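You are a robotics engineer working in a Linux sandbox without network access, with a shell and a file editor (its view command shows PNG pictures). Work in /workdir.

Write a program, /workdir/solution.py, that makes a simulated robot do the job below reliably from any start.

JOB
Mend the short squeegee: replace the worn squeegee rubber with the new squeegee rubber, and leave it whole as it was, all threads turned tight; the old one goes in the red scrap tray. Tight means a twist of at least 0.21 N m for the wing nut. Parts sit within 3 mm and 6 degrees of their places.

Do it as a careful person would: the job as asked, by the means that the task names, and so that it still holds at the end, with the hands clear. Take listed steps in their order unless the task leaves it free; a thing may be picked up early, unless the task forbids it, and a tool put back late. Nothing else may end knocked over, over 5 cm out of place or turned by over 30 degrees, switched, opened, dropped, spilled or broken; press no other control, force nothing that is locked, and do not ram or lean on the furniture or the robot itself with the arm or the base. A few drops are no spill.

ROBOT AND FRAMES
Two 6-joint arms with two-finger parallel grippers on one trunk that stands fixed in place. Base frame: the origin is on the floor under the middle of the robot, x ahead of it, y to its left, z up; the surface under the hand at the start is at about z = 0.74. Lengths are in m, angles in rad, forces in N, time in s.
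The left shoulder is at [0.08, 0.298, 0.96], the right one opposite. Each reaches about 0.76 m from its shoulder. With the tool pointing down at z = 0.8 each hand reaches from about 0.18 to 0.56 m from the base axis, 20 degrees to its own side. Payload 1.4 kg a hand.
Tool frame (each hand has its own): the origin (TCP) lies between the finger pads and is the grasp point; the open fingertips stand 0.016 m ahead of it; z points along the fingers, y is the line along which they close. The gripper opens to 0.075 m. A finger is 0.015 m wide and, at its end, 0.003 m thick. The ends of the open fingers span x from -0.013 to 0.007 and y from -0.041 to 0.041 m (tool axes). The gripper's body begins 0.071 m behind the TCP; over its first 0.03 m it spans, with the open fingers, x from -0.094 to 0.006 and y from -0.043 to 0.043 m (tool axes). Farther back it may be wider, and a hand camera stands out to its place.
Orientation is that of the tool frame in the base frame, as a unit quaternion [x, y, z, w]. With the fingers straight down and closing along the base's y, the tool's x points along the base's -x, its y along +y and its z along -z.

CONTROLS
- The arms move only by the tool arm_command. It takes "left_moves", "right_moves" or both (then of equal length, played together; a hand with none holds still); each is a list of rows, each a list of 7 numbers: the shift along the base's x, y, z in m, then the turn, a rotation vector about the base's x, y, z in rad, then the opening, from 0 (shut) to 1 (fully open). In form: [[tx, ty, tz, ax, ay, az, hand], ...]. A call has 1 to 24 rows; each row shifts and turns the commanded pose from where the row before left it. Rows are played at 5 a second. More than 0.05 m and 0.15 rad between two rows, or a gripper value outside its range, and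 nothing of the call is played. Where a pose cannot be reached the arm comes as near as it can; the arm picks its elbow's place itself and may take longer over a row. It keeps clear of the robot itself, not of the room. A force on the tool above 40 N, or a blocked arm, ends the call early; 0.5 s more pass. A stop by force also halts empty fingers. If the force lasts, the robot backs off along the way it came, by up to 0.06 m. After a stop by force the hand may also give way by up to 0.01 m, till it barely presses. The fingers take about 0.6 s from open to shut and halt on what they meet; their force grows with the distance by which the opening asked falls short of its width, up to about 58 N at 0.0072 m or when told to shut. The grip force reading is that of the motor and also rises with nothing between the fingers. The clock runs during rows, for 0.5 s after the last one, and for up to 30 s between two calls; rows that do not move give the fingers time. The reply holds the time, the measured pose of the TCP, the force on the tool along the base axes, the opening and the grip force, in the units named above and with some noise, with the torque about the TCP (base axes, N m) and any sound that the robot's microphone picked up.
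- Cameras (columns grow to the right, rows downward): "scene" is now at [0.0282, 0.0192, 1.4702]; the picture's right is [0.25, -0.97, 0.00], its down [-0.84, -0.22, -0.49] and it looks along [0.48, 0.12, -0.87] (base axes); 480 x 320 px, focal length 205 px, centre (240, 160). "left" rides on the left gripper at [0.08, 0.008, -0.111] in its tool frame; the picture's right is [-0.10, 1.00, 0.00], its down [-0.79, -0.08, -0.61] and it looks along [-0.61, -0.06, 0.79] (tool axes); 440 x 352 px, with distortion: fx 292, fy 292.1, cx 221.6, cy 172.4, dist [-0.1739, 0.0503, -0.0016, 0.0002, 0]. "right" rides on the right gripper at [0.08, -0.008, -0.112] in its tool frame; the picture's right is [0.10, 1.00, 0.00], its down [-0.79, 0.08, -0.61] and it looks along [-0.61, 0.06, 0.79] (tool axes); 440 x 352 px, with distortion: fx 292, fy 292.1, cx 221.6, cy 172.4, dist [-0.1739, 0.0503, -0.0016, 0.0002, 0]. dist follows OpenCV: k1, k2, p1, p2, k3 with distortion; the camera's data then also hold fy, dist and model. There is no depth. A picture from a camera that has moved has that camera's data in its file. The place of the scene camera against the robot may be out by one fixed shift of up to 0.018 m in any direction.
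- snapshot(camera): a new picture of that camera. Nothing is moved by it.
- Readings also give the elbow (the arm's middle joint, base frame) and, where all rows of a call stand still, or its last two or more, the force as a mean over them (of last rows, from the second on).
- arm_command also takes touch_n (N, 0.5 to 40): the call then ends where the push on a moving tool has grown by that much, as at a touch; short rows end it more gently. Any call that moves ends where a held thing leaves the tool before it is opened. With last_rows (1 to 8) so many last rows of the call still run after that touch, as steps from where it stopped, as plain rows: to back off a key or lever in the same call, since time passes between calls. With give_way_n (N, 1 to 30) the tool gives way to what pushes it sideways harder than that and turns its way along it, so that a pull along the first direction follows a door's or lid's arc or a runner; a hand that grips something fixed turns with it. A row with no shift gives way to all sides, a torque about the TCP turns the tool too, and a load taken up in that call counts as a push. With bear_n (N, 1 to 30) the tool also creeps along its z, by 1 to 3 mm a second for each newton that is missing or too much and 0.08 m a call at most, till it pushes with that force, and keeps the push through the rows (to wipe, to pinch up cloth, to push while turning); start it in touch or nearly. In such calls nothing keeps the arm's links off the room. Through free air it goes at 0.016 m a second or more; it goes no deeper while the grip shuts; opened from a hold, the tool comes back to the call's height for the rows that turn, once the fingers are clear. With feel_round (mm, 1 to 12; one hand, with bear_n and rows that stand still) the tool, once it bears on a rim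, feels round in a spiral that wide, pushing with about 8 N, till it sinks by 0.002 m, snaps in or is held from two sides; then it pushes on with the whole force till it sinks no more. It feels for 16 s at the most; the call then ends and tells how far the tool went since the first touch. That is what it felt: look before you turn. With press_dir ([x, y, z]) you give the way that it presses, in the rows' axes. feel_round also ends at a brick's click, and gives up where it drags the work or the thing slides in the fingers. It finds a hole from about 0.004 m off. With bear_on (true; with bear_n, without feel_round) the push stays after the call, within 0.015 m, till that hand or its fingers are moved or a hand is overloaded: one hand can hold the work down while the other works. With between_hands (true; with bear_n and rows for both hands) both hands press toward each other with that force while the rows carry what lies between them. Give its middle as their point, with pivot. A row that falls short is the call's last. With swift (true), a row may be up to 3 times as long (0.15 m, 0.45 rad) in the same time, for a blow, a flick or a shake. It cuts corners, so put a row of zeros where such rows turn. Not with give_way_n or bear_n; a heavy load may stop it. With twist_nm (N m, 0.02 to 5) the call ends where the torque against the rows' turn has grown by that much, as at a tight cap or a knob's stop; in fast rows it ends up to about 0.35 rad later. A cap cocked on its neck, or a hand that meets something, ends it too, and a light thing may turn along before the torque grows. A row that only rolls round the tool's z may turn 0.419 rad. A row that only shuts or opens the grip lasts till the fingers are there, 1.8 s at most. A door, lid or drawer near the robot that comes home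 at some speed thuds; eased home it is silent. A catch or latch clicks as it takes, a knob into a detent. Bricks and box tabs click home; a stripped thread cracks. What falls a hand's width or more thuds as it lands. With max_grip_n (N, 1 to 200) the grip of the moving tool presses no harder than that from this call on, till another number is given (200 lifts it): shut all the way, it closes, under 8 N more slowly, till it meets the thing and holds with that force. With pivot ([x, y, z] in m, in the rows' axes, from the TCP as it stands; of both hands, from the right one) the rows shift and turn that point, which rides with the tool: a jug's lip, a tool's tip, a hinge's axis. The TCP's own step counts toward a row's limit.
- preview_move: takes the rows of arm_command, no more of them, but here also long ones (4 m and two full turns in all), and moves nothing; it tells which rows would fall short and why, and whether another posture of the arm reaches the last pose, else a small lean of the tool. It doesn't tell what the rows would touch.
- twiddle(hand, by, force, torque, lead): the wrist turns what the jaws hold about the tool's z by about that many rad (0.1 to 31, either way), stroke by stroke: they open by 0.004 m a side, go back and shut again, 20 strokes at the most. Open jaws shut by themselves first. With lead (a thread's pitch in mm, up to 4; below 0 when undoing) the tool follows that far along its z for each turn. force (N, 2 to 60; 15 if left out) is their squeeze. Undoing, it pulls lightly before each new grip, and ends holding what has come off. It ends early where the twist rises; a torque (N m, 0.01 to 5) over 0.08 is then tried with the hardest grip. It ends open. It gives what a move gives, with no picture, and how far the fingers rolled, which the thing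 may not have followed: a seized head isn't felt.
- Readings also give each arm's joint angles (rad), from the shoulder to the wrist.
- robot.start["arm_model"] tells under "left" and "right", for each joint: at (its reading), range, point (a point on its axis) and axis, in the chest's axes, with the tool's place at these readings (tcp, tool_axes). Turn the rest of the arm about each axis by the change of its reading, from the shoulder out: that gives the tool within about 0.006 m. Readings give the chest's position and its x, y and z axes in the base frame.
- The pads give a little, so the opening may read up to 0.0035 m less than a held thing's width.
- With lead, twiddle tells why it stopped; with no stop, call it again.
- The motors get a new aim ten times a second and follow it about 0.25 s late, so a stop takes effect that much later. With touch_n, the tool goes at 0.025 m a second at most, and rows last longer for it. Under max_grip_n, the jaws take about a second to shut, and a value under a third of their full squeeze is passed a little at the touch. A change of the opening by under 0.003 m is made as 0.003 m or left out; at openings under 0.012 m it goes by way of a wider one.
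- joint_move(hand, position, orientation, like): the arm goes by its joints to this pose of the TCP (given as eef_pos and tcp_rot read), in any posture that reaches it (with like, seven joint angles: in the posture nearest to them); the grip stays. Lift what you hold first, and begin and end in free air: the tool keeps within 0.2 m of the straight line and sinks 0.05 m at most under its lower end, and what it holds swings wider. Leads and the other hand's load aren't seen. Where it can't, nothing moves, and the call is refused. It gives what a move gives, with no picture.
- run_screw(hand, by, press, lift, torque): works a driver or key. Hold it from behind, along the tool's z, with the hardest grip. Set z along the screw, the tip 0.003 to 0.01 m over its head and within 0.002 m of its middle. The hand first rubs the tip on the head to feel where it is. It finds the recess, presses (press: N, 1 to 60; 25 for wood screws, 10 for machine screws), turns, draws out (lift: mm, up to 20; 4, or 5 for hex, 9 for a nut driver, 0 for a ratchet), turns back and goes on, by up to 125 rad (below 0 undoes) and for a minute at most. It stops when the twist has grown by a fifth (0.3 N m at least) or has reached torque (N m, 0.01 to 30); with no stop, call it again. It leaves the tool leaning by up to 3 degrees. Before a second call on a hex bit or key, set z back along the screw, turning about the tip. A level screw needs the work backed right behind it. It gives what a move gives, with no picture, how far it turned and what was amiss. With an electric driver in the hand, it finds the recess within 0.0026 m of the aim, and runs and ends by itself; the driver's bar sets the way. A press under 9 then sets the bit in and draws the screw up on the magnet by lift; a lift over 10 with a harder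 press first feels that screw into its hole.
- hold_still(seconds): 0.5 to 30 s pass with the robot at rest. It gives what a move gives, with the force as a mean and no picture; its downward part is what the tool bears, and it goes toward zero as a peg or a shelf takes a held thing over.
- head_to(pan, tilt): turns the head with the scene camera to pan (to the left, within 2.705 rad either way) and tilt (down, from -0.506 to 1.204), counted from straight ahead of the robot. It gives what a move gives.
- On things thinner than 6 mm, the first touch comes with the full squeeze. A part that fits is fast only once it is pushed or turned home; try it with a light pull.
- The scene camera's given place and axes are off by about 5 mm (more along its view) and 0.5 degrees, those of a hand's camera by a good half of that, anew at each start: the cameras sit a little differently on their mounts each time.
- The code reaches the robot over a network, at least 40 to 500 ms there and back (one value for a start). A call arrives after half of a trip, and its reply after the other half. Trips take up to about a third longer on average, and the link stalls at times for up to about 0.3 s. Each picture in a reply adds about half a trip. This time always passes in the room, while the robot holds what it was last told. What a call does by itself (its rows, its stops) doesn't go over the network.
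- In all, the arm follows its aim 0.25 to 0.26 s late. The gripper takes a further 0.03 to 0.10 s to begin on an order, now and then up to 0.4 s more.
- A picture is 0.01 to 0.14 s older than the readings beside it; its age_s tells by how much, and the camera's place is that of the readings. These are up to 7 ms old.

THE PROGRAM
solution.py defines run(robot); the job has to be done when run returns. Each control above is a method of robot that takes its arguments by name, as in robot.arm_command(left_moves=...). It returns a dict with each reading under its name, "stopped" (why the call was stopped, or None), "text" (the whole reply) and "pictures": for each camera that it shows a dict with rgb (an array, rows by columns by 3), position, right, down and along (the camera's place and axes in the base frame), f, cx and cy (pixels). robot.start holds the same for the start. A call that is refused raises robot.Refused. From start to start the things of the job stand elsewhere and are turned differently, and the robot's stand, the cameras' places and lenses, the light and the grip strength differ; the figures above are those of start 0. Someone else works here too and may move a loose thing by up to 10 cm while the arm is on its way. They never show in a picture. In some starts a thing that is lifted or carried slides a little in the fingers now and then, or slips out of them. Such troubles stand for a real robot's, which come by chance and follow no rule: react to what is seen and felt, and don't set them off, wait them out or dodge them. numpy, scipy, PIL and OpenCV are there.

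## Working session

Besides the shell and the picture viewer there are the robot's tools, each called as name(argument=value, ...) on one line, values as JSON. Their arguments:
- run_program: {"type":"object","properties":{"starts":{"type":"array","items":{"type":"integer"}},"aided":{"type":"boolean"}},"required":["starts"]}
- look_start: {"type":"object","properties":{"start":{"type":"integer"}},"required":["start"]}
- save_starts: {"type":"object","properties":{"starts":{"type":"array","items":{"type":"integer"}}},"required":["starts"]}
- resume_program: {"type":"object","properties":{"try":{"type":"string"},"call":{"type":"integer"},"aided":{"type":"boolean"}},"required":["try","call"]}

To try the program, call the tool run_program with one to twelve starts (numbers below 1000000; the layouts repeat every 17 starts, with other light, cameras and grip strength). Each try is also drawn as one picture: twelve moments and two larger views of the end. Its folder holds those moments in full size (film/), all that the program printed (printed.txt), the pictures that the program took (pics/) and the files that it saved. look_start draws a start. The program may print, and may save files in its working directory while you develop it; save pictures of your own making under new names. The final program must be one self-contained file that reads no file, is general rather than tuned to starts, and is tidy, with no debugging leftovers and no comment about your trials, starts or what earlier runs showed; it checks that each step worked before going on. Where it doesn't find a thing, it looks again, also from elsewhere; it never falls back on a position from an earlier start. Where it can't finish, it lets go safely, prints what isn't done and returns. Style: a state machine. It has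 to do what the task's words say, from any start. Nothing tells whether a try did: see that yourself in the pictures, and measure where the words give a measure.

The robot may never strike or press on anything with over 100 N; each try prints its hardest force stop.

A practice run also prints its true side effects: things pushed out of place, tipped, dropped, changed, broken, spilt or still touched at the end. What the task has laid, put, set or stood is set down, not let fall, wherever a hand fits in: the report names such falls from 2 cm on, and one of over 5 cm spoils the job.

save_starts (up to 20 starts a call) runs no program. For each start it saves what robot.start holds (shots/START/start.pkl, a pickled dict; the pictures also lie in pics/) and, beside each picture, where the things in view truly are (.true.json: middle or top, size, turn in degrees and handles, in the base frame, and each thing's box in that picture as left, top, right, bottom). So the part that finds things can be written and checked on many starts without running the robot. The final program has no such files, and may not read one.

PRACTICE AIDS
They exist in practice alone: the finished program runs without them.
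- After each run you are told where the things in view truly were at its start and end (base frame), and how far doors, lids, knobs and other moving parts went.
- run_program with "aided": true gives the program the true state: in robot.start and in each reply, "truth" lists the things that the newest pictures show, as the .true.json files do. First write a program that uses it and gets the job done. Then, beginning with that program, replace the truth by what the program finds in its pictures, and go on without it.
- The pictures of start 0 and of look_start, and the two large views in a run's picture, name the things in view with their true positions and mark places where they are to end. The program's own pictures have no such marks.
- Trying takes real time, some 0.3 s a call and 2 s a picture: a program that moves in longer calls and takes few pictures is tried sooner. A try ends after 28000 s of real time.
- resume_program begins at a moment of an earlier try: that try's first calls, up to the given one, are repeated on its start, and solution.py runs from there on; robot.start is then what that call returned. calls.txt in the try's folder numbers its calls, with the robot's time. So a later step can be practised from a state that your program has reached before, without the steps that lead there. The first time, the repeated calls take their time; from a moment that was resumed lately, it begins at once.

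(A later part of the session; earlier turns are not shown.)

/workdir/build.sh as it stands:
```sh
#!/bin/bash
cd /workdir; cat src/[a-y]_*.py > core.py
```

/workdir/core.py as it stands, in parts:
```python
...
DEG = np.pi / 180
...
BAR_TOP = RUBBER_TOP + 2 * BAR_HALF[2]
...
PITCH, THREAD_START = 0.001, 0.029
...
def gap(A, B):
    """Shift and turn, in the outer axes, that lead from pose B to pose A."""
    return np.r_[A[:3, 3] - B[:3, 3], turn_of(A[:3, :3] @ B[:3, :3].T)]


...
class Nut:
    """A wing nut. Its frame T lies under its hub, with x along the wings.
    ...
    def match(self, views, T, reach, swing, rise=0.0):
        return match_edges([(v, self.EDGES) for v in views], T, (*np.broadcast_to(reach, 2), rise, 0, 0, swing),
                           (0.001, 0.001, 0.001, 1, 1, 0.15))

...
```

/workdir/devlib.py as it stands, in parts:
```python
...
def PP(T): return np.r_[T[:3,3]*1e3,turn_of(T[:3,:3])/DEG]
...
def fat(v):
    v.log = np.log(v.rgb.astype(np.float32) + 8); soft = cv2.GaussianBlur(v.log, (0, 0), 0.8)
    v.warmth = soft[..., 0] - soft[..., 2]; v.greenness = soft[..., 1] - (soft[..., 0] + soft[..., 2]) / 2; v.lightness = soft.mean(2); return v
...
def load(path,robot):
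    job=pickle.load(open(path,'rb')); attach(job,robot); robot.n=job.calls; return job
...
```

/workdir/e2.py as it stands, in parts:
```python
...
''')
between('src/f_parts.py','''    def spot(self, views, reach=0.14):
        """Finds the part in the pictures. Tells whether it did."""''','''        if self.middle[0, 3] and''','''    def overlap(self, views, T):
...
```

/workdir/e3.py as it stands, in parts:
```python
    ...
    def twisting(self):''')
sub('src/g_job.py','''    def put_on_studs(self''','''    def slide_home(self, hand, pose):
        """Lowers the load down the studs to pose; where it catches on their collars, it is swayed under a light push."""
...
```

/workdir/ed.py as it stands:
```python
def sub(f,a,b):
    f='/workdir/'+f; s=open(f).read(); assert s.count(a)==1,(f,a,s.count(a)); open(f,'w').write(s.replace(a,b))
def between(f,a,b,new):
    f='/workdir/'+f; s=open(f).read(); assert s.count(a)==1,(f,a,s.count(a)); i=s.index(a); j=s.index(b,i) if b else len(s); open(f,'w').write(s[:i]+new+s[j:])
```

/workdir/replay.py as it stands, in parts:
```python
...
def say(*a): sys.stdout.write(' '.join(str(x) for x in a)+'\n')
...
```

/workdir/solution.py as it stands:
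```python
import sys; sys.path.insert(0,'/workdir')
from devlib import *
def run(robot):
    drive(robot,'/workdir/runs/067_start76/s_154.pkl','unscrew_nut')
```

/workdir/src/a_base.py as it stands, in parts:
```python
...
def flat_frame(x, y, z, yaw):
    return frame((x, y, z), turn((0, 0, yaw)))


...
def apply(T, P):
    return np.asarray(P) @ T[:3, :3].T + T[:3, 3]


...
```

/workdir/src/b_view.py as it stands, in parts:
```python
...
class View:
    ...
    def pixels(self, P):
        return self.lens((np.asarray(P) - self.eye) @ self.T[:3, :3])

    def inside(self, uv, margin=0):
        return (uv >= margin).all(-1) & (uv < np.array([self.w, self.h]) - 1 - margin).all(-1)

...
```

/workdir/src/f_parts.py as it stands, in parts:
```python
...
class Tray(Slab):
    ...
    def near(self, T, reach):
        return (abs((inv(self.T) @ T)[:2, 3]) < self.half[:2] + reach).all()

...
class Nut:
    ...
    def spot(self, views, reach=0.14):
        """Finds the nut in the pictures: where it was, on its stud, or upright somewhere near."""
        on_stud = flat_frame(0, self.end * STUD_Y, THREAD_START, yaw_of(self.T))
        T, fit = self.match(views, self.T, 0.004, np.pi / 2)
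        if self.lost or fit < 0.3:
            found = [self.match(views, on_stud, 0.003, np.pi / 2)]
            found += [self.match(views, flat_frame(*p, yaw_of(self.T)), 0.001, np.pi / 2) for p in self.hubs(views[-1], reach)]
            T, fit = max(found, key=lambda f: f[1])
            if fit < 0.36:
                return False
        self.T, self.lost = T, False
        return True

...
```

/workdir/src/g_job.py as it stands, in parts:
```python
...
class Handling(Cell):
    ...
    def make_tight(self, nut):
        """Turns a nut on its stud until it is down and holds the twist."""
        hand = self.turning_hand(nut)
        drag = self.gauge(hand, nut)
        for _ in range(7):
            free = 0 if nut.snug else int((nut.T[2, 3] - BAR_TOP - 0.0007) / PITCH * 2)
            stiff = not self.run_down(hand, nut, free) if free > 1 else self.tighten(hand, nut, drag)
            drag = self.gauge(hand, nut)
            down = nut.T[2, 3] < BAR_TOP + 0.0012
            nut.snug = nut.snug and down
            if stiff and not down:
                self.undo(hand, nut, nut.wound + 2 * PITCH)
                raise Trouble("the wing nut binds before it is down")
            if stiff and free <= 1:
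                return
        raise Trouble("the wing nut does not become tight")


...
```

```bash
cd /workdir; python brief.py 069_start76 150 200 ls | head -30; grep -n "def gradients" -A12 src/b_view.py; cat > t_n.py <<'EOF'
from replay import *
from devlib import fat
V=pickle.load(open('runs/069_start76/views.pkl','rb'))
nut=Nut(1); T=flat_frame(0.0003,0.0454,0.0291,124*DEG); ims=[]
for n,s,side,v in V[:8]:
    fat(v); F,fit=nut.match([v],T,0.004,np.pi/2); say(n,PP(F).round(1),'%.2f'%fit)
    u,w=v.pixels(apply(T,(0,0,0.01))).astype(int)
    ims.append(cv2.resize(v.rgb[w-40:w+40,u-40:u+40,::-1],None,fx=3.5,fy=3.5,interpolation=cv2.INTER_CUBIC))
cv2.imwrite('my/n76.png',np.vstack([np.hstack(ims[:4]),np.hstack(ims[4:8])]))
EOF
python t_n.py
```

```text
[154] === STATE remove_nut 1 clock 0 pics 0 real 0
[158] l  1 42 70 m -0 3 -1 F -4 2 1 w 0.0296 
[158]    spot (1, False, [0, 45, 29, 0, 0, 123])
[160] l  -3 46 98 m 3 -0 2 F 5 -3 -1 w 0.0751 
[160]    spot (1, True, [0, 45, 29, 0, 0, 126])
[162] l  -0 44 69 m 1 2 -0 F -4 3 -0 w 0.0303 
[162]    spot (1, True, [0, 45, 29, 0, 0, 125])
[164] l  -0 46 55 m 1 -0 -1 F -0 1 2 w 0.0303 
[164]    spot (1, True, [0, 45, 29, 0, 0, 124])
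[166] l  -1 46 33 m 1 -0 -1 F -1 -0 2 w 0.0303 
[166]    spot (1, False, [0, 45, 29, 0, 0, 124])
[169] l  -3 46 98 m 4 -1 2 F 4 -3 -0 w 0.0751 
[169]    spot (1, True, [0, 45, 29, 0, 0, 125])
[171] l  1 44 70 m -0 1 -1 F -5 4 0 w 0.0303 
[171]    spot (1, False, [0, 45, 29, 0, 0, 125])
[173] l  -4 45 98 m 4 0 2 F 4 -2 -0 w 0.0747 
[173]    spot (1, True, [0, 45, 29, 0, 0, 126])
[175] l  0 43 69 m 0 2 0 F -4 2 0 w 0.03 
[175]    spot (1, False, [0, 45, 29, 0, 0, 126])
[177] l  -4 46 98 m 5 -1 2 F 5 -4 -1 w 0.0747 
[177]    spot (1, True, [0, 45, 29, 0, 0, 125])
[179] l  -1 43 70 m 1 2 -1 F -4 2 -0 w 0.0303 
[179]    spot (1, True, [0, 45, 29, 0, 0, 123])
[181] l  -2 46 54 m 2 -1 0 F 1 -0 1 w 0.0303 
[181]    spot (1, True, [0, 45, 29, 0, 0, 123])
[183] l  1 44 33 m -1 1 -1 F -0 0 2 w 0.0303 
[183]    spot (1, True, [0, 45, 29, 0, 0, 123])
[185] l  1 45 33 m -0 1 -1 F 0 -0 3 w 0.0118 
[191] l  -81 210 32 m 1 0 -3 F -1 0 2 w 0.0118 
[191]    follow (1, np.True_)
28:    def gradients(self):
29-        """The products xx, xy and yy of the colour gradient."""
30-        if self.tensor is None:
31-            soft = cv2.GaussianBlur(self.log, (0, 0), 0.7)
32-            grey = soft.mean(2, keepdims=True)
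33-            gx, gy = (cv2.Sobel(np.concatenate([grey, 2 * (soft - grey)], 2), -1, *d) / 8 for d in ((1, 0), (0, 1)))
34-            self.tensor = np.stack([(gx * gx).sum(2), (gx * gy).sum(2), (gy * gy).sum(2)], -1)
35-        return self.tensor
36-
37-    def lens(self, Q):
38-        z = np.maximum(Q[..., 2], 1e-3)
39-        x, y = Q[..., 0] / z, Q[..., 1] / z
40-        k1, k2, p1, p2, k3 = self.dist.tolist()
158 [  0.3  45.8  29.1   0.    0.  124.7] 0.30
160 [  0.5  45.5  29.1   0.    0.  126.4] 0.46
162 [  0.6  45.3  29.1   0.    0.  124.7] 0.33
164 [  0.3  45.8  29.1   0.    0.  122.9] 0.32
166 [  0.6  45.1  29.1   0.    0.  124. ] 0.28
169 [  0.4  45.4  29.1   0.    0.  125.9] 0.47
171 [  0.7  45.1  29.1   0.    0.  122.9] 0.30
173 [  0.6  45.5  29.1   0.    0.  126.6] 0.47
```

View /workdir/my/n76.png

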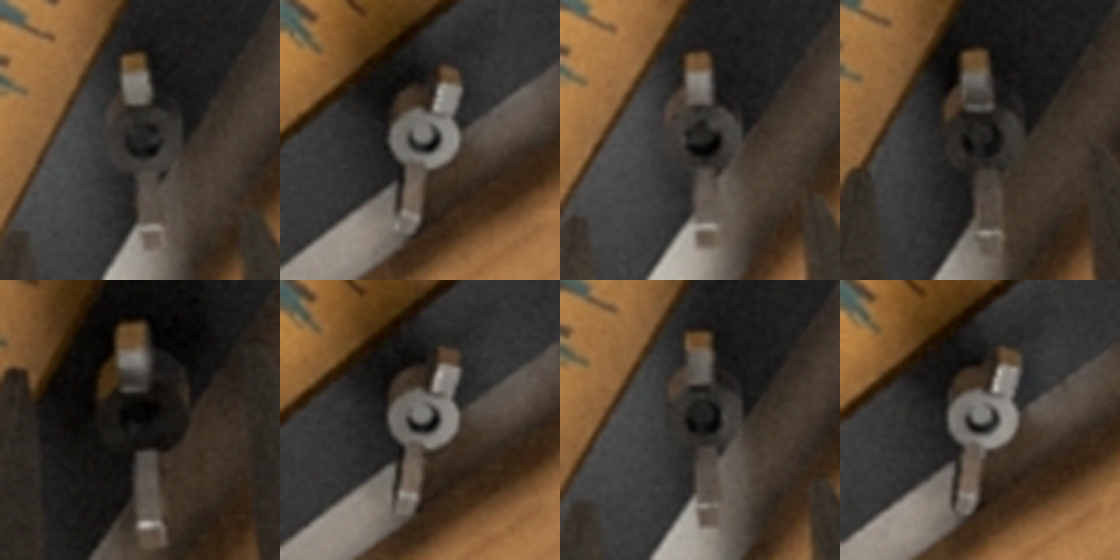

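```bash
cd /workdir; cat > /tmp/e.py <<'EOF'
import sys; sys.path.insert(0,'/workdir')
from ed import *
f='src/f_parts.py'
sub(f,'''        """Finds the nut in the pictures: where it was, on its stud, or upright somewhere near."""''',
'''        """Finds the nut in the pictures: where it was, on its stud, or upright somewhere near.

        Just where it was, fainter edges will do, as it looks dark under the gripper."""''')
sub(f,'''        if self.lost or fit < 0.3:
''','''        unmoved = (abs(gap(T, self.T)) < np.repeat([0.0015, 10 * DEG], 3)).all()
        if self.lost or fit < (0.2 if unmoved else 0.3):
''')
sub('src/g_job.py',"int((nut.T[2, 3] - BAR_TOP - 0.0007) / PITCH * 2)","int((min(nut.T[2, 3], THREAD_START) - BAR_TOP - 0.0007) / PITCH * 2)")
EOF
python /tmp/e.py; ./build.sh; cat > t_n2.py <<'EOF'
from replay import *
from devlib import fat
V=pickle.load(open('runs/069_start76/views.pkl','rb'))
rng=np.random.default_rng(0); nut=Nut(1); hits=[];N=0
for n,s,side,v in V[:12:2]+V[-3:]:
    fat(v)
    for _ in range(60):
        p=np.r_[v.tool[:2,3]+rng.uniform(-0.06,0.06,2),0]
        uv=v.pixels(p)
        if not v.inside(uv[None],30)[0] or v.hidden[int(uv[1]),int(uv[0])]: continue
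        T=flat_frame(*p,rng.uniform(0,3.14)); F,fit=nut.match([v],T,0.004,np.pi/2); N+=1
        hits.append((fit,(abs(gap(F,T))<np.repeat([0.0015,10*DEG],3)).all()))
h=np.array(hits); say(N,'empty places: fit>0.2',(h[:,0]>0.2).sum(),'fit>0.3',(h[:,0]>0.3).sum(),'unmoved and >0.2',((h[:,0]>0.2)&(h[:,1]>0)).sum())
EOF
python t_n2.py
```

```text
419 empty places: fit>0.2 11 fit>0.3 1 unmoved and >0.2 0
```

```bash
cd /workdir; python - <<'EOF'
import ast,re
s=open('core.py').read(); t=ast.parse(s)
defs=[n.name for n in ast.walk(t) if isinstance(n,(ast.FunctionDef,ast.ClassDef))]
consts=[x.id for n in t.body if isinstance(n,ast.Assign) for g in n.targets for x in ast.walk(g) if isinstance(x,ast.Name)]
print('unused:',[d for d in set(defs+consts) if len(re.findall(r'\b'+d+r'\b',s))<2 and not d.startswith('__')])
print('longest line',max(map(len,s.splitlines())),'lines',len(s.splitlines()))
print([l.strip() for l in s.splitlines() if re.search(r'\b(open\(|pickle|truth|debug|trial|imwrite|sleep|TODO)',l)])
print([l.strip()[:90] for l in s.splitlines() if 'print(' in l])
EOF
cp core.py solution.py; rm -rf src_v4; cp -r src src_v4; cp core.py my/sol_v4.py
```

```text
unused: []
longest line 130 lines 2110
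[]
['print(f"the wing nut holds a twist of {torque:.2f} N m")', 'print(f"step: {self.STEPS[self.state]}")', 'print(f"failed: {trouble}")', 'print(f"the {hand.side} hand: {trouble}")', 'print("done: the new rubber is clamped, both wing nuts are tight, and the worn rubber is i', 'print("not done: " + "; ".join(self.STEPS[name] for name in self.steps_left()))']
```

run_program(starts=[70,71,75,81,84,85,86,89,90,91,93,213])

```text
start 70: the program ran to its end; ended at 1505 s after 895 calls; force stops 0; side effects: none; picture: runs/070_start70/film.png
truly, at the start (base frame, m): new squeegee rubber middle [0.419, 0.345, 0.761], turned -90.0 degrees; clamp bar middle [0.405, 0.11, 0.768], turned -90.0 degrees; wing nut middle [0.405, 0.155, 0.781], turned -90.0 degrees; wing nut middle [0.405, 0.065, 0.781], turned -90.0 degrees; worn squeegee rubber middle [0.393, 0.11, 0.759], turned -90.0 degrees; red scrap tray top [0.425, -0.13, 0.753], turned -90.0 degrees; squeegee work board middle [0.375, 0.11, 0.748], turned -90.0 degrees; red scrap tray middle [0.425, -0.13, 0.761], turned -90.0 degrees; squeegee holder middle [0.429, 0.11, 0.767], turned -90.0 degrees; squeegee leaflet middle [0.668, 0.117, 0.873], turned -92.0 degrees
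truly, at the end (base frame, m): new squeegee rubber middle [0.394, 0.11, 0.759], turned -90.0 degrees; clamp bar middle [0.406, 0.111, 0.768], turned -91.0 degrees; wing nut middle [0.406, 0.155, 0.781], turned -54.0 degrees; wing nut middle [0.405, 0.065, 0.781], turned 118.0 degrees; worn squeegee rubber middle [0.426, -0.132, 0.757], turned -89.0 degrees; red scrap tray top [0.425, -0.13, 0.753], turned -90.0 degrees; squeegee work board middle [0.375, 0.11, 0.748], turned -90.0 degrees; red scrap tray middle [0.425, -0.13, 0.761], turned -90.0 degrees; squeegee holder middle [0.429, 0.11, 0.767], turned -90.0 degrees; printed yellow t-shirt middle [0.441, 0.72, 0.775], its own corners (two of the hem, then the upper outer ends) [[0.522, 0.715, 0.742], [0.446, 0.697, 0.741], [0.425, 0.818, 0.741], [0.502, 0.647, 0.743]], the middle of its top edge [0.349, 0.773, 0.742], 17% lying open
step: find the squeegee and the parts
step: unscrew the wing nuts
step: take the wing nuts off
step: unscrew the wing nuts
step: take the wing nuts off
step: take the clamp bar off
step: put the worn rubber in the scrap tray
step: fit the new rubber
step: put the clamp bar back
failed: the clamp bar slipped out of the fingers
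step: put the clamp bar back
step: put the wing nuts back
step: tighten the wing nuts
the wing nut holds a twist of 0.43 N m
step: put the wing nuts back
step: tighten the wing nuts
the wing nut holds a twist of 0.42 N m
step: check that both wing nuts are tight
the wing nut holds a twist of 0.46 N m
the wing nut holds a twist of 0.50 N m
step: check the mended squeegee
done: the new rubber is clamped, both wing nuts are tight, and the worn rubber is in the scrap tray

start 71: the program ran to its end; ended at 1400 s after 909 calls; force stops 0; side effects: none; picture: runs/070_start71/film.png
truly, at the start (base frame, m): new squeegee rubber middle [0.469, 0.245, 0.761], turned -90.0 degrees; clamp bar middle [0.455, 0.01, 0.768], turned -90.0 degrees; wing nut middle [0.455, 0.055, 0.781], turned -90.0 degrees; wing nut middle [0.455, -0.035, 0.781], turned -90.0 degrees; worn squeegee rubber middle [0.443, 0.01, 0.759], turned -90.0 degrees; red scrap tray top [0.475, -0.23, 0.753], turned -90.0 degrees; squeegee work board middle [0.425, 0.01, 0.748], turned -90.0 degrees; squeegee holder middle [0.479, 0.01, 0.767], turned -90.0 degrees; red scrap tray middle [0.475, -0.23, 0.761], turned -90.0 degrees; squeegee leaflet middle [0.732, 0.023, 0.873], turned -84.0 degrees
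truly, at the end (base frame, m): new squeegee rubber middle [0.444, 0.012, 0.759], turned -90.0 degrees; clamp bar middle [0.456, 0.011, 0.768], turned -90.0 degrees; wing nut middle [0.456, 0.056, 0.781], turned -158.0 degrees; wing nut middle [0.455, -0.034, 0.781], turned -74.0 degrees; worn squeegee rubber middle [0.474, -0.229, 0.757], turned -90.0 degrees; red scrap tray top [0.475, -0.23, 0.753], turned -90.0 degrees; red scrap tray middle [0.475, -0.23, 0.761], turned -90.0 degrees; printed yellow t-shirt middle [0.491, 0.62, 0.775], its own corners (two of the hem, then the upper outer ends) [[0.571, 0.616, 0.742], [0.496, 0.598, 0.741], [0.474, 0.719, 0.741], [0.552, 0.547, 0.743]], the middle of its top edge [0.399, 0.673, 0.742], 17% lying open
step: find the squeegee and the parts
step: unscrew the wing nuts
step: take the wing nuts off
step: unscrew the wing nuts
step: take the wing nuts off
step: take the clamp bar off
step: put the worn rubber in the scrap tray
step: fit the new rubber
step: put the clamp bar back
step: put the wing nuts back
step: tighten the wing nuts
the wing nut holds a twist of 0.46 N m
step: put the wing nuts back
step: tighten the wing nuts
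the wing nut holds a twist of 0.44 N m
step: check that both wing nuts are tight
the wing nut holds a twist of 0.46 N m
the wing nut holds a twist of 0.46 N m
step: check the mended squeegee
done: the new rubber is clamped, both wing nuts are tight, and the worn rubber is in the scrap tray

start 75: the program ran to its end; ended at 1429 s after 926 calls; force stops 0; side effects: none; picture: runs/070_start75/film.png
truly, at the start (base frame, m): new squeegee rubber middle [0.469, 0.245, 0.761], turned -90.0 degrees; clamp bar middle [0.455, 0.01, 0.768], turned -90.0 degrees; wing nut middle [0.455, 0.055, 0.781], turned -90.0 degrees; wing nut middle [0.455, -0.035, 0.781], turned -90.0 degrees; worn squeegee rubber middle [0.443, 0.01, 0.759], turned -90.0 degrees; red scrap tray top [0.475, -0.23, 0.753], turned -90.0 degrees; squeegee work board middle [0.425, 0.01, 0.748], turned -90.0 degrees; red scrap tray middle [0.475, -0.23, 0.761], turned -90.0 degrees; squeegee holder middle [0.479, 0.01, 0.767], turned -90.0 degrees; squeegee leaflet middle [0.706, -0.031, 0.873], turned -86.0 degrees
truly, at the end (base frame, m): new squeegee rubber middle [0.444, 0.01, 0.759], turned -90.0 degrees; clamp bar middle [0.455, 0.01, 0.768], turned -91.0 degrees; wing nut middle [0.456, 0.055, 0.781], turned -59.0 degrees; wing nut middle [0.455, -0.035, 0.781], turned 99.0 degrees; worn squeegee rubber middle [0.473, -0.228, 0.757], turned -89.0 degrees; red scrap tray top [0.475, -0.23, 0.753], turned -90.0 degrees; red scrap tray middle [0.475, -0.23, 0.761], turned -90.0 degrees; printed yellow t-shirt middle [0.491, 0.62, 0.775], its own corners (two of the hem, then the upper outer ends) [[0.572, 0.615, 0.742], [0.496, 0.597, 0.741], [0.475, 0.718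, 0.741], [0.552, 0.547, 0.743]], the middle of its top edge [0.399, 0.673, 0.742], 17% lying open; squeegee work board middle [0.425, 0.01, 0.748], turned -90.0 degrees
step: find the squeegee and the parts
step: unscrew the wing nuts
step: take the wing nuts off
step: unscrew the wing nuts
step: take the wing nuts off
step: take the clamp bar off
step: put the worn rubber in the scrap tray
step: fit the new rubber
step: put the clamp bar back
step: put the wing nuts back
step: tighten the wing nuts
the wing nut holds a twist of 0.42 N m
step: put the wing nuts back
step: tighten the wing nuts
the wing nut holds a twist of 0.45 N m
step: check that both wing nuts are tight
the wing nut holds a twist of 0.48 N m
the wing nut holds a twist of 0.51 N m
step: check the mended squeegee
done: the new rubber is clamped, both wing nuts are tight, and the worn rubber is in the scrap tray

start 81: the program ran to its end; ended at 1685 s after 926 calls; force stops 0; side effects: none; picture: runs/070_start81/film.png
truly, at the start (base frame, m): new squeegee rubber middle [0.469, 0.245, 0.761], turned -90.0 degrees; clamp bar middle [0.455, 0.01, 0.768], turned -90.0 degrees; wing nut middle [0.455, 0.055, 0.781], turned -90.0 degrees; wing nut middle [0.455, -0.035, 0.781], turned -90.0 degrees; worn squeegee rubber middle [0.443, 0.01, 0.759], turned -90.0 degrees; red scrap tray top [0.475, -0.23, 0.753], turned -90.0 degrees; squeegee work board middle [0.425, 0.01, 0.748], turned -90.0 degrees; squeegee holder middle [0.479, 0.01, 0.767], turned -90.0 degrees; red scrap tray middle [0.475, -0.23, 0.761], turned -90.0 degrees; squeegee leaflet middle [0.721, -0.02, 0.873], turned -92.0 degrees
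truly, at the end (base frame, m): new squeegee rubber middle [0.443, 0.011, 0.759], turned -90.0 degrees; clamp bar middle [0.456, 0.01, 0.768], turned -91.0 degrees; wing nut middle [0.456, 0.056, 0.781], turned -164.0 degrees; wing nut middle [0.455, -0.034, 0.781], turned 109.0 degrees; worn squeegee rubber middle [0.476, -0.232, 0.757], turned -90.0 degrees; red scrap tray top [0.475, -0.23, 0.753], turned -90.0 degrees; red scrap tray middle [0.475, -0.23, 0.761], turned -90.0 degrees; printed yellow t-shirt middle [0.491, 0.62, 0.775], its own corners (two of the hem, then the upper outer ends) [[0.572, 0.615, 0.742], [0.496, 0.597, 0.741], [0.475, 0.718, 0.741], [0.552, 0.547, 0.743]], the middle of its top edge [0.399, 0.673, 0.742], 17% lying open
step: find the squeegee and the parts
step: unscrew the wing nuts
step: take the wing nuts off
step: unscrew the wing nuts
step: take the wing nuts off
step: take the clamp bar off
step: put the worn rubber in the scrap tray
step: fit the new rubber
step: put the clamp bar back
step: put the wing nuts back
step: tighten the wing nuts
the wing nut holds a twist of 0.47 N m
step: put the wing nuts back
step: tighten the wing nuts
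the wing nut holds a twist of 0.47 N m
step: check that both wing nuts are tight
the wing nut holds a twist of 0.49 N m
the wing nut holds a twist of 0.56 N m
step: check the mended squeegee
done: the new rubber is clamped, both wing nuts are tight, and the worn rubber is in the scrap tray

start 84: the program ran to its end; ended at 1500 s after 928 calls; force stops 0; side effects: none; picture: runs/070_start84/film.png
truly, at the start (base frame, m): new squeegee rubber middle [0.469, 0.195, 0.761], turned -90.0 degrees; clamp bar middle [0.455, -0.04, 0.768], turned -90.0 degrees; wing nut middle [0.455, 0.005, 0.781], turned -90.0 degrees; wing nut middle [0.455, -0.085, 0.781], turned -90.0 degrees; worn squeegee rubber middle [0.443, -0.04, 0.759], turned -90.0 degrees; red scrap tray top [0.475, -0.28, 0.753], turned -90.0 degrees; red scrap tray middle [0.475, -0.28, 0.761], turned -90.0 degrees; squeegee work board middle [0.425, -0.04, 0.748], turned -90.0 degrees; squeegee holder middle [0.479, -0.04, 0.767], turned -90.0 degrees
truly, at the end (base frame, m): new squeegee rubber middle [0.443, -0.039, 0.759], turned -90.0 degrees; clamp bar middle [0.456, -0.039, 0.768], turned -90.0 degrees; wing nut middle [0.456, 0.005, 0.781], turned 144.0 degrees; wing nut middle [0.455, -0.085, 0.781], turned -15.0 degrees; worn squeegee rubber middle [0.473, -0.287, 0.757], turned -90.0 degrees; red scrap tray top [0.475, -0.28, 0.753], turned -90.0 degrees; red scrap tray middle [0.475, -0.28, 0.761], turned -90.0 degrees; printed yellow t-shirt middle [0.491, 0.57, 0.775], its own corners (two of the hem, then the upper outer ends) [[0.572, 0.565, 0.742], [0.496, 0.547, 0.741], [0.475, 0.668, 0.741], [0.552, 0.497, 0.743]], the middle of its top edge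 [0.399, 0.623, 0.742], 17% lying open; squeegee work board middle [0.425, -0.04, 0.748], turned -90.0 degrees; squeegee holder middle [0.479, -0.04, 0.767], turned -90.0 degrees
step: find the squeegee and the parts
step: unscrew the wing nuts
step: take the wing nuts off
step: unscrew the wing nuts
step: take the wing nuts off
step: take the clamp bar off
step: put the worn rubber in the scrap tray
step: fit the new rubber
step: put the clamp bar back
step: put the wing nuts back
step: tighten the wing nuts
the wing nut holds a twist of 0.47 N m
step: put the wing nuts back
step: tighten the wing nuts
the wing nut holds a twist of 0.46 N m
step: check that both wing nuts are tight
the wing nut holds a twist of 0.62 N m
the wing nut holds a twist of 0.59 N m
step: check the mended squeegee
done: the new rubber is clamped, both wing nuts are tight, and the worn rubber is in the scrap tray

start 85: the program ran to its end; ended at 1467 s after 882 calls; force stops 0; side effects: none; picture: runs/070_start85/film.png
truly, at the start (base frame, m): new squeegee rubber middle [0.419, 0.345, 0.761], turned -90.0 degrees; clamp bar middle [0.405, 0.11, 0.768], turned -90.0 degrees; wing nut middle [0.405, 0.155, 0.781], turned -90.0 degrees; wing nut middle [0.405, 0.065, 0.781], turned -90.0 degrees; worn squeegee rubber middle [0.393, 0.11, 0.759], turned -90.0 degrees; red scrap tray top [0.425, -0.13, 0.753], turned -90.0 degrees; red scrap tray middle [0.425, -0.13, 0.761], turned -90.0 degrees; squeegee work board middle [0.375, 0.11, 0.748], turned -90.0 degrees; squeegee holder middle [0.429, 0.11, 0.767], turned -90.0 degrees; squeegee leaflet middle [0.679, 0.192, 0.873], turned -103.0 degrees
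truly, at the end (base frame, m): new squeegee rubber middle [0.394, 0.11, 0.759], turned -91.0 degrees; clamp bar middle [0.406, 0.11, 0.768], turned -91.0 degrees; wing nut middle [0.406, 0.155, 0.781], turned -36.0 degrees; wing nut middle [0.405, 0.065, 0.781], turned 126.0 degrees; worn squeegee rubber middle [0.426, -0.129, 0.757], turned -89.0 degrees; red scrap tray top [0.425, -0.13, 0.753], turned -90.0 degrees; squeegee work board middle [0.375, 0.11, 0.748], turned -90.0 degrees; red scrap tray middle [0.425, -0.13, 0.761], turned -90.0 degrees; squeegee holder middle [0.429, 0.11, 0.767], turned -90.0 degrees; printed yellow t-shirt middle [0.441, 0.72, 0.775], its own corners (two of the hem, then the upper outer ends) [[0.522, 0.715, 0.742], [0.446, 0.697, 0.741], [0.425, 0.818, 0.741], [0.502, 0.647, 0.743]], the middle of its top edge [0.349, 0.773, 0.742], 17% lying open
step: find the squeegee and the parts
step: unscrew the wing nuts
step: take the wing nuts off
step: unscrew the wing nuts
step: take the wing nuts off
step: take the clamp bar off
step: put the worn rubber in the scrap tray
step: fit the new rubber
step: put the clamp bar back
step: put the wing nuts back
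step: tighten the wing nuts
the wing nut holds a twist of 0.45 N m
step: put the wing nuts back
step: tighten the wing nuts
the wing nut holds a twist of 0.48 N m
step: check that both wing nuts are tight
the wing nut holds a twist of 0.43 N m
the wing nut holds a twist of 0.44 N m
step: check the mended squeegee
done: the new rubber is clamped, both wing nuts are tight, and the worn rubber is in the scrap tray

start 86: the program ran to its end; ended at 1644 s after 941 calls; force stops 0; side effects: none; picture: runs/070_start86/film.png
truly, at the start (base frame, m): new squeegee rubber middle [0.369, 0.295, 0.761], turned -90.0 degrees; clamp bar middle [0.355, 0.06, 0.768], turned -90.0 degrees; wing nut middle [0.355, 0.105, 0.781], turned -90.0 degrees; wing nut middle [0.355, 0.015, 0.781], turned -90.0 degrees; worn squeegee rubber middle [0.343, 0.06, 0.759], turned -90.0 degrees; red scrap tray top [0.375, -0.18, 0.753], turned -90.0 degrees; squeegee work board middle [0.325, 0.06, 0.748], turned -90.0 degrees; red scrap tray middle [0.375, -0.18, 0.761], turned -90.0 degrees; squeegee holder middle [0.379, 0.06, 0.767], turned -90.0 degrees; squeegee leaflet middle [0.632, 0.076, 0.873], turned -97.0 degrees
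truly, at the end (base frame, m): new squeegee rubber middle [0.345, 0.06, 0.759], turned -90.0 degrees; clamp bar middle [0.356, 0.06, 0.768], turned -90.0 degrees; wing nut middle [0.356, 0.105, 0.781], turned 123.0 degrees; wing nut middle [0.356, 0.015, 0.781], turned 114.0 degrees; worn squeegee rubber middle [0.376, -0.183, 0.757], turned -91.0 degrees; red scrap tray top [0.376, -0.18, 0.753], turned -90.0 degrees; red scrap tray middle [0.376, -0.18, 0.761], turned -90.0 degrees; squeegee work board middle [0.326, 0.06, 0.748], turned -90.0 degrees; squeegee holder middle [0.38, 0.06, 0.767], turned -90.0 degrees; printed yellow t-shirt middle [0.391, 0.67, 0.775], its own corners (two of the hem, then the upper outer ends) [[0.471, 0.666, 0.742], [0.396, 0.647, 0.741], [0.374, 0.768, 0.741], [0.452, 0.597, 0.743]], the middle of its top edge [0.299, 0.723, 0.742], 17% lying open
step: find the squeegee and the parts
step: unscrew the wing nuts
step: take the wing nuts off
step: unscrew the wing nuts
step: take the wing nuts off
step: take the clamp bar off
step: put the worn rubber in the scrap tray
step: fit the new rubber
step: put the clamp bar back
step: put the wing nuts back
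step: tighten the wing nuts
the wing nut holds a twist of 0.44 N m
step: put the wing nuts back
step: tighten the wing nuts
the wing nut holds a twist of 0.45 N m
step: check that both wing nuts are tight
the wing nut holds a twist of 0.45 N m
the wing nut holds a twist of 0.49 N m
step: check the mended squeegee
done: the new rubber is clamped, both wing nuts are tight, and the worn rubber is in the scrap tray

start 89: the program ran to its end; ended at 1621 s after 918 calls; force stops 0; side effects: none; picture: runs/070_start89/film.png
truly, at the start (base frame, m): new squeegee rubber middle [0.369, 0.295, 0.761], turned -90.0 degrees; clamp bar middle [0.355, 0.06, 0.768], turned -90.0 degrees; wing nut middle [0.355, 0.105, 0.781], turned -90.0 degrees; wing nut middle [0.355, 0.015, 0.781], turned -90.0 degrees; worn squeegee rubber middle [0.343, 0.06, 0.759], turned -90.0 degrees; red scrap tray top [0.375, -0.18, 0.753], turned -90.0 degrees; squeegee holder middle [0.379, 0.06, 0.767], turned -90.0 degrees; squeegee work board middle [0.325, 0.06, 0.748], turned -90.0 degrees; red scrap tray middle [0.375, -0.18, 0.761], turned -90.0 degrees; squeegee leaflet middle [0.652, 0.143, 0.873], turned -83.0 degrees
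truly, at the end (base frame, m): new squeegee rubber middle [0.345, 0.06, 0.759], turned -91.0 degrees; clamp bar middle [0.356, 0.061, 0.768], turned -91.0 degrees; wing nut middle [0.356, 0.105, 0.781], turned 125.0 degrees; wing nut middle [0.356, 0.015, 0.781], turned 113.0 degrees; worn squeegee rubber middle [0.376, -0.18, 0.757], turned -90.0 degrees; red scrap tray top [0.376, -0.18, 0.753], turned -90.0 degrees; red scrap tray middle [0.376, -0.18, 0.761], turned -90.0 degrees; squeegee work board middle [0.326, 0.06, 0.748], turned -90.0 degrees; squeegee holder middle [0.38, 0.06, 0.767], turned -90.0 degrees; printed yellow t-shirt middle [0.391, 0.67, 0.775], its own corners (two of the hem, then the upper outer ends) [[0.472, 0.665, 0.742], [0.396, 0.647, 0.741], [0.375, 0.768, 0.741], [0.452, 0.597, 0.743]], the middle of its top edge [0.299, 0.723, 0.742], 17% lying open
step: find the squeegee and the parts
step: unscrew the wing nuts
step: take the wing nuts off
step: unscrew the wing nuts
step: take the wing nuts off
step: take the clamp bar off
step: put the worn rubber in the scrap tray
step: fit the new rubber
step: put the clamp bar back
step: put the wing nuts back
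step: tighten the wing nuts
the wing nut holds a twist of 0.43 N m
step: put the wing nuts back
step: tighten the wing nuts
the wing nut holds a twist of 0.46 N m
step: check that both wing nuts are tight
the wing nut holds a twist of 0.43 N m
the wing nut holds a twist of 0.43 N m
step: check the mended squeegee
done: the new rubber is clamped, both wing nuts are tight, and the worn rubber is in the scrap tray

start 90: the program ran to its end; ended at 1470 s after 1016 calls; force stops 0; side effects: none; picture: runs/070_start90/film.png
truly, at the start (base frame, m): new squeegee rubber middle [0.469, 0.145, 0.761], turned -90.0 degrees; clamp bar middle [0.455, -0.09, 0.768], turned -90.0 degrees; wing nut middle [0.455, -0.045, 0.781], turned -90.0 degrees; wing nut middle [0.455, -0.135, 0.781], turned -90.0 degrees; worn squeegee rubber middle [0.443, -0.09, 0.759], turned -90.0 degrees; red scrap tray top [0.475, -0.33, 0.753], turned -90.0 degrees; red scrap tray middle [0.475, -0.33, 0.761], turned -90.0 degrees; squeegee work board middle [0.425, -0.09, 0.748], turned -90.0 degrees; squeegee holder middle [0.479, -0.09, 0.767], turned -90.0 degrees
truly, at the end (base frame, m): new squeegee rubber middle [0.445, -0.089, 0.759], turned -90.0 degrees; clamp bar middle [0.456, -0.09, 0.768], turned -90.0 degrees; wing nut middle [0.336, -0.108, 0.755], turned 49.0 degrees; wing nut middle [0.455, -0.134, 0.781], turned 13.0 degrees; worn squeegee rubber middle [0.475, -0.32, 0.757], turned -90.0 degrees; red scrap tray top [0.475, -0.33, 0.753], turned -90.0 degrees; red scrap tray middle [0.475, -0.33, 0.761], turned -90.0 degrees; printed yellow t-shirt middle [0.491, 0.52, 0.775], its own corners (two of the hem, then the upper outer ends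) [[0.572, 0.515, 0.742], [0.496, 0.497, 0.741], [0.475, 0.618, 0.741], [0.552, 0.447, 0.743]], the middle of its top edge [0.399, 0.573, 0.742], 17% lying open; squeegee work board middle [0.425, -0.09, 0.748], turned -90.0 degrees; squeegee holder middle [0.479, -0.09, 0.767], turned -90.0 degrees
step: find the squeegee and the parts
step: unscrew the wing nuts
step: take the wing nuts off
step: unscrew the wing nuts
step: take the wing nuts off
step: take the clamp bar off
step: put the worn rubber in the scrap tray
step: fit the new rubber
step: put the clamp bar back
step: put the wing nuts back
step: tighten the wing nuts
the wing nut holds a twist of 0.45 N m
step: put the wing nuts back
failed: the wing nut was not found
step: put the wing nuts back
failed: the wing nut was not found
step: put the wing nuts back
failed: the wing nut was not found
step: put the wing nuts back
failed: the wing nut was not found
step: put the wing nuts back
failed: the wing nut was not found
step: put the wing nuts back
failed: the wing nut was not found
step: put the wing nuts back
failed: the wing nut was not found
step: put the wing nuts back
failed: the wing nut was not found
not done: put the wing nuts back; tighten the wing nuts; check that both wing nuts are tight; check the mended squeegee

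start 91: the program ran to its end; ended at 1429 s after 930 calls; force stops 0; side effects: none; picture: runs/070_start91/film.png
truly, at the start (base frame, m): new squeegee rubber middle [0.469, 0.295, 0.761], turned -90.0 degrees; clamp bar middle [0.455, 0.06, 0.768], turned -90.0 degrees; wing nut middle [0.455, 0.015, 0.781], turned -90.0 degrees; worn squeegee rubber middle [0.443, 0.06, 0.759], turned -90.0 degrees; squeegee work board middle [0.425, 0.06, 0.748], turned -90.0 degrees; squeegee holder middle [0.479, 0.06, 0.767], turned -90.0 degrees; red scrap tray middle [0.475, -0.18, 0.761], turned -90.0 degrees; squeegee leaflet middle [0.735, 0.104, 0.873], turned -105.0 degrees
truly, at the end (base frame, m): new squeegee rubber middle [0.444, 0.06, 0.759], turned -90.0 degrees; clamp bar middle [0.456, 0.06, 0.768], turned -90.0 degrees; wing nut middle [0.456, 0.105, 0.781], turned 135.0 degrees; wing nut middle [0.455, 0.015, 0.781], turned 76.0 degrees; worn squeegee rubber middle [0.476, -0.182, 0.757], turned -89.0 degrees; red scrap tray top [0.475, -0.18, 0.753], turned -90.0 degrees; red scrap tray middle [0.475, -0.18, 0.761], turned -90.0 degrees; squeegee work board middle [0.425, 0.06, 0.748], turned -90.0 degrees; squeegee holder middle [0.479, 0.06, 0.767], turned -90.0 degrees; printed yellow t-shirt middle [0.491, 0.67, 0.775], its own corners (two of the hem, then the upper outer ends) [[0.572, 0.665, 0.742], [0.496, 0.647, 0.741], [0.475, 0.768, 0.741], [0.552, 0.597, 0.743]], the middle of its top edge [0.399, 0.723, 0.742], 17% lying open
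step: find the squeegee and the parts
step: unscrew the wing nuts
step: take the wing nuts off
step: unscrew the wing nuts
step: take the wing nuts off
step: take the clamp bar off
step: put the worn rubber in the scrap tray
step: fit the new rubber
step: put the clamp bar back
step: put the wing nuts back
step: tighten the wing nuts
the wing nut holds a twist of 0.46 N m
step: put the wing nuts back
step: tighten the wing nuts
the wing nut holds a twist of 0.43 N m
step: check that both wing nuts are tight
the wing nut holds a twist of 0.78 N m
the wing nut holds a twist of 0.43 N m
step: check the mended squeegee
done: the new rubber is clamped, both wing nuts are tight, and the worn rubber is in the scrap tray

start 93: the program ran to its end; ended at 1512 s after 907 calls; force stops 0; side effects: none; picture: runs/070_start93/film.png
truly, at the start (base frame, m): new squeegee rubber middle [0.369, 0.295, 0.761], turned -90.0 degrees; clamp bar middle [0.355, 0.06, 0.768], turned -90.0 degrees; wing nut middle [0.355, 0.105, 0.781], turned -90.0 degrees; wing nut middle [0.355, 0.015, 0.781], turned -90.0 degrees; worn squeegee rubber middle [0.343, 0.06, 0.759], turned -90.0 degrees; red scrap tray top [0.375, -0.18, 0.753], turned -90.0 degrees; red scrap tray middle [0.375, -0.18, 0.761], turned -90.0 degrees; squeegee holder middle [0.379, 0.06, 0.767], turned -90.0 degrees; squeegee work board middle [0.325, 0.06, 0.748], turned -90.0 degrees; squeegee leaflet middle [0.649, 0.106, 0.873], turned -97.0 degrees
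truly, at the end (base frame, m): new squeegee rubber middle [0.344, 0.06, 0.759], turned -91.0 degrees; clamp bar middle [0.355, 0.059, 0.768], turned -90.0 degrees; wing nut middle [0.356, 0.105, 0.781], turned 136.0 degrees; wing nut middle [0.355, 0.015, 0.781], turned 124.0 degrees; worn squeegee rubber middle [0.375, -0.178, 0.757], turned -90.0 degrees; red scrap tray top [0.376, -0.18, 0.753], turned -90.0 degrees; red scrap tray middle [0.376, -0.18, 0.761], turned -90.0 degrees; squeegee work board middle [0.326, 0.06, 0.748], turned -90.0 degrees; printed yellow t-shirt middle [0.391, 0.67, 0.775], its own corners (two of the hem, then the upper outer ends) [[0.471, 0.666, 0.742], [0.396, 0.647, 0.741], [0.374, 0.768, 0.741], [0.452, 0.597, 0.743]], the middle of its top edge [0.299, 0.723, 0.742], 17% lying open; squeegee holder middle [0.38, 0.06, 0.767], turned -90.0 degrees
step: find the squeegee and the parts
step: unscrew the wing nuts
step: take the wing nuts off
step: unscrew the wing nuts
step: take the wing nuts off
step: take the clamp bar off
step: put the worn rubber in the scrap tray
step: fit the new rubber
step: put the clamp bar back
step: put the wing nuts back
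step: tighten the wing nuts
the wing nut holds a twist of 0.45 N m
step: put the wing nuts back
step: tighten the wing nuts
the wing nut holds a twist of 0.45 N m
step: check that both wing nuts are tight
the wing nut holds a twist of 0.49 N m
the wing nut holds a twist of 0.46 N m
step: check the mended squeegee
done: the new rubber is clamped, both wing nuts are tight, and the worn rubber is in the scrap tray

start 213: the program ran to its end; ended at 1815 s after 1011 calls; force stops 0; side effects: none; picture: runs/070_start213/film.png
truly, at the start (base frame, m): new squeegee rubber middle [0.519, 0.295, 0.761], turned -90.0 degrees; clamp bar middle [0.505, 0.06, 0.768], turned -90.0 degrees; wing nut middle [0.505, 0.105, 0.781], turned -90.0 degrees; worn squeegee rubber middle [0.493, 0.06, 0.759], turned -90.0 degrees; red scrap tray top [0.525, -0.18, 0.753], turned -90.0 degrees; red scrap tray middle [0.525, -0.18, 0.761], turned -90.0 degrees; squeegee work board middle [0.475, 0.06, 0.748], turned -90.0 degrees; squeegee holder middle [0.529, 0.06, 0.767], turned -90.0 degrees
truly, at the end (base frame, m): new squeegee rubber middle [0.494, 0.061, 0.759], turned -90.0 degrees; clamp bar middle [0.506, 0.06, 0.768], turned -90.0 degrees; wing nut middle [0.506, 0.106, 0.781], turned 129.0 degrees; wing nut middle [0.505, 0.016, 0.781], turned 96.0 degrees; worn squeegee rubber middle [0.523, -0.179, 0.757], turned -89.0 degrees; red scrap tray top [0.525, -0.18, 0.753], turned -90.0 degrees; red scrap tray middle [0.525, -0.18, 0.761], turned -90.0 degrees
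step: find the squeegee and the parts
step: unscrew the wing nuts
step: take the wing nuts off
step: unscrew the wing nuts
step: take the wing nuts off
step: take the clamp bar off
step: put the worn rubber in the scrap tray
step: fit the new rubber
step: put the clamp bar back
step: put the wing nuts back
step: tighten the wing nuts
failed: the right arm was stopped: stopped in row 1 (right hand): the held thing left the tool; the commanded pose is now the measured one
step: tighten the wing nuts
the wing nut holds a twist of 0.48 N m
step: put the wing nuts back
step: tighten the wing nuts
the wing nut holds a twist of 0.43 N m
step: check that both wing nuts are tight
the wing nut holds a twist of 0.53 N m
the wing nut holds a twist of 0.43 N m
step: check the mended squeegee
done: the new rubber is clamped, both wing nuts are tight, and the worn rubber is in the scrap tray
```

```bash
cd /workdir; ls runs | tail -15; ls runs/070_start90; ls runs/070_start90/pics | wc -l; cat runs/070_start90/printed.txt | tail -30; cmp solution.py core.py; wc -l src/*
```

```text
067_start76
068_start73
069_start76
070_start213
070_start70
070_start71
070_start75
070_start81
070_start84
070_start85
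070_start86
070_start89
070_start90
070_start91
070_start93
calls.txt
film
film.png
pics
printed.txt
solution.py
508
step: find the squeegee and the parts
step: unscrew the wing nuts
step: take the wing nuts off
step: unscrew the wing nuts
step: take the wing nuts off
step: take the clamp bar off
step: put the worn rubber in the scrap tray
step: fit the new rubber
step: put the clamp bar back
step: put the wing nuts back
step: tighten the wing nuts
the wing nut holds a twist of 0.45 N m
step: put the wing nuts back
failed: the wing nut was not found
step: put the wing nuts back
failed: the wing nut was not found
step: put the wing nuts back
failed: the wing nut was not found
step: put the wing nuts back
failed: the wing nut was not found
step: put the wing nuts back
failed: the wing nut was not found
step: put the wing nuts back
failed: the wing nut was not found
step: put the wing nuts back
failed: the wing nut was not found
step: put the wing nuts back
failed: the wing nut was not found
not done: put the wing nuts back; tighten the wing nuts; check that both wing nuts are tight; check the mended squeegee
   153 src/a_base.py
   320 src/b_view.py
   172 src/c_board.py
   266 src/d_arm.py
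   198 src/e_cell.py
   298 src/f_parts.py
   703 src/g_job.py
  2110 total
```

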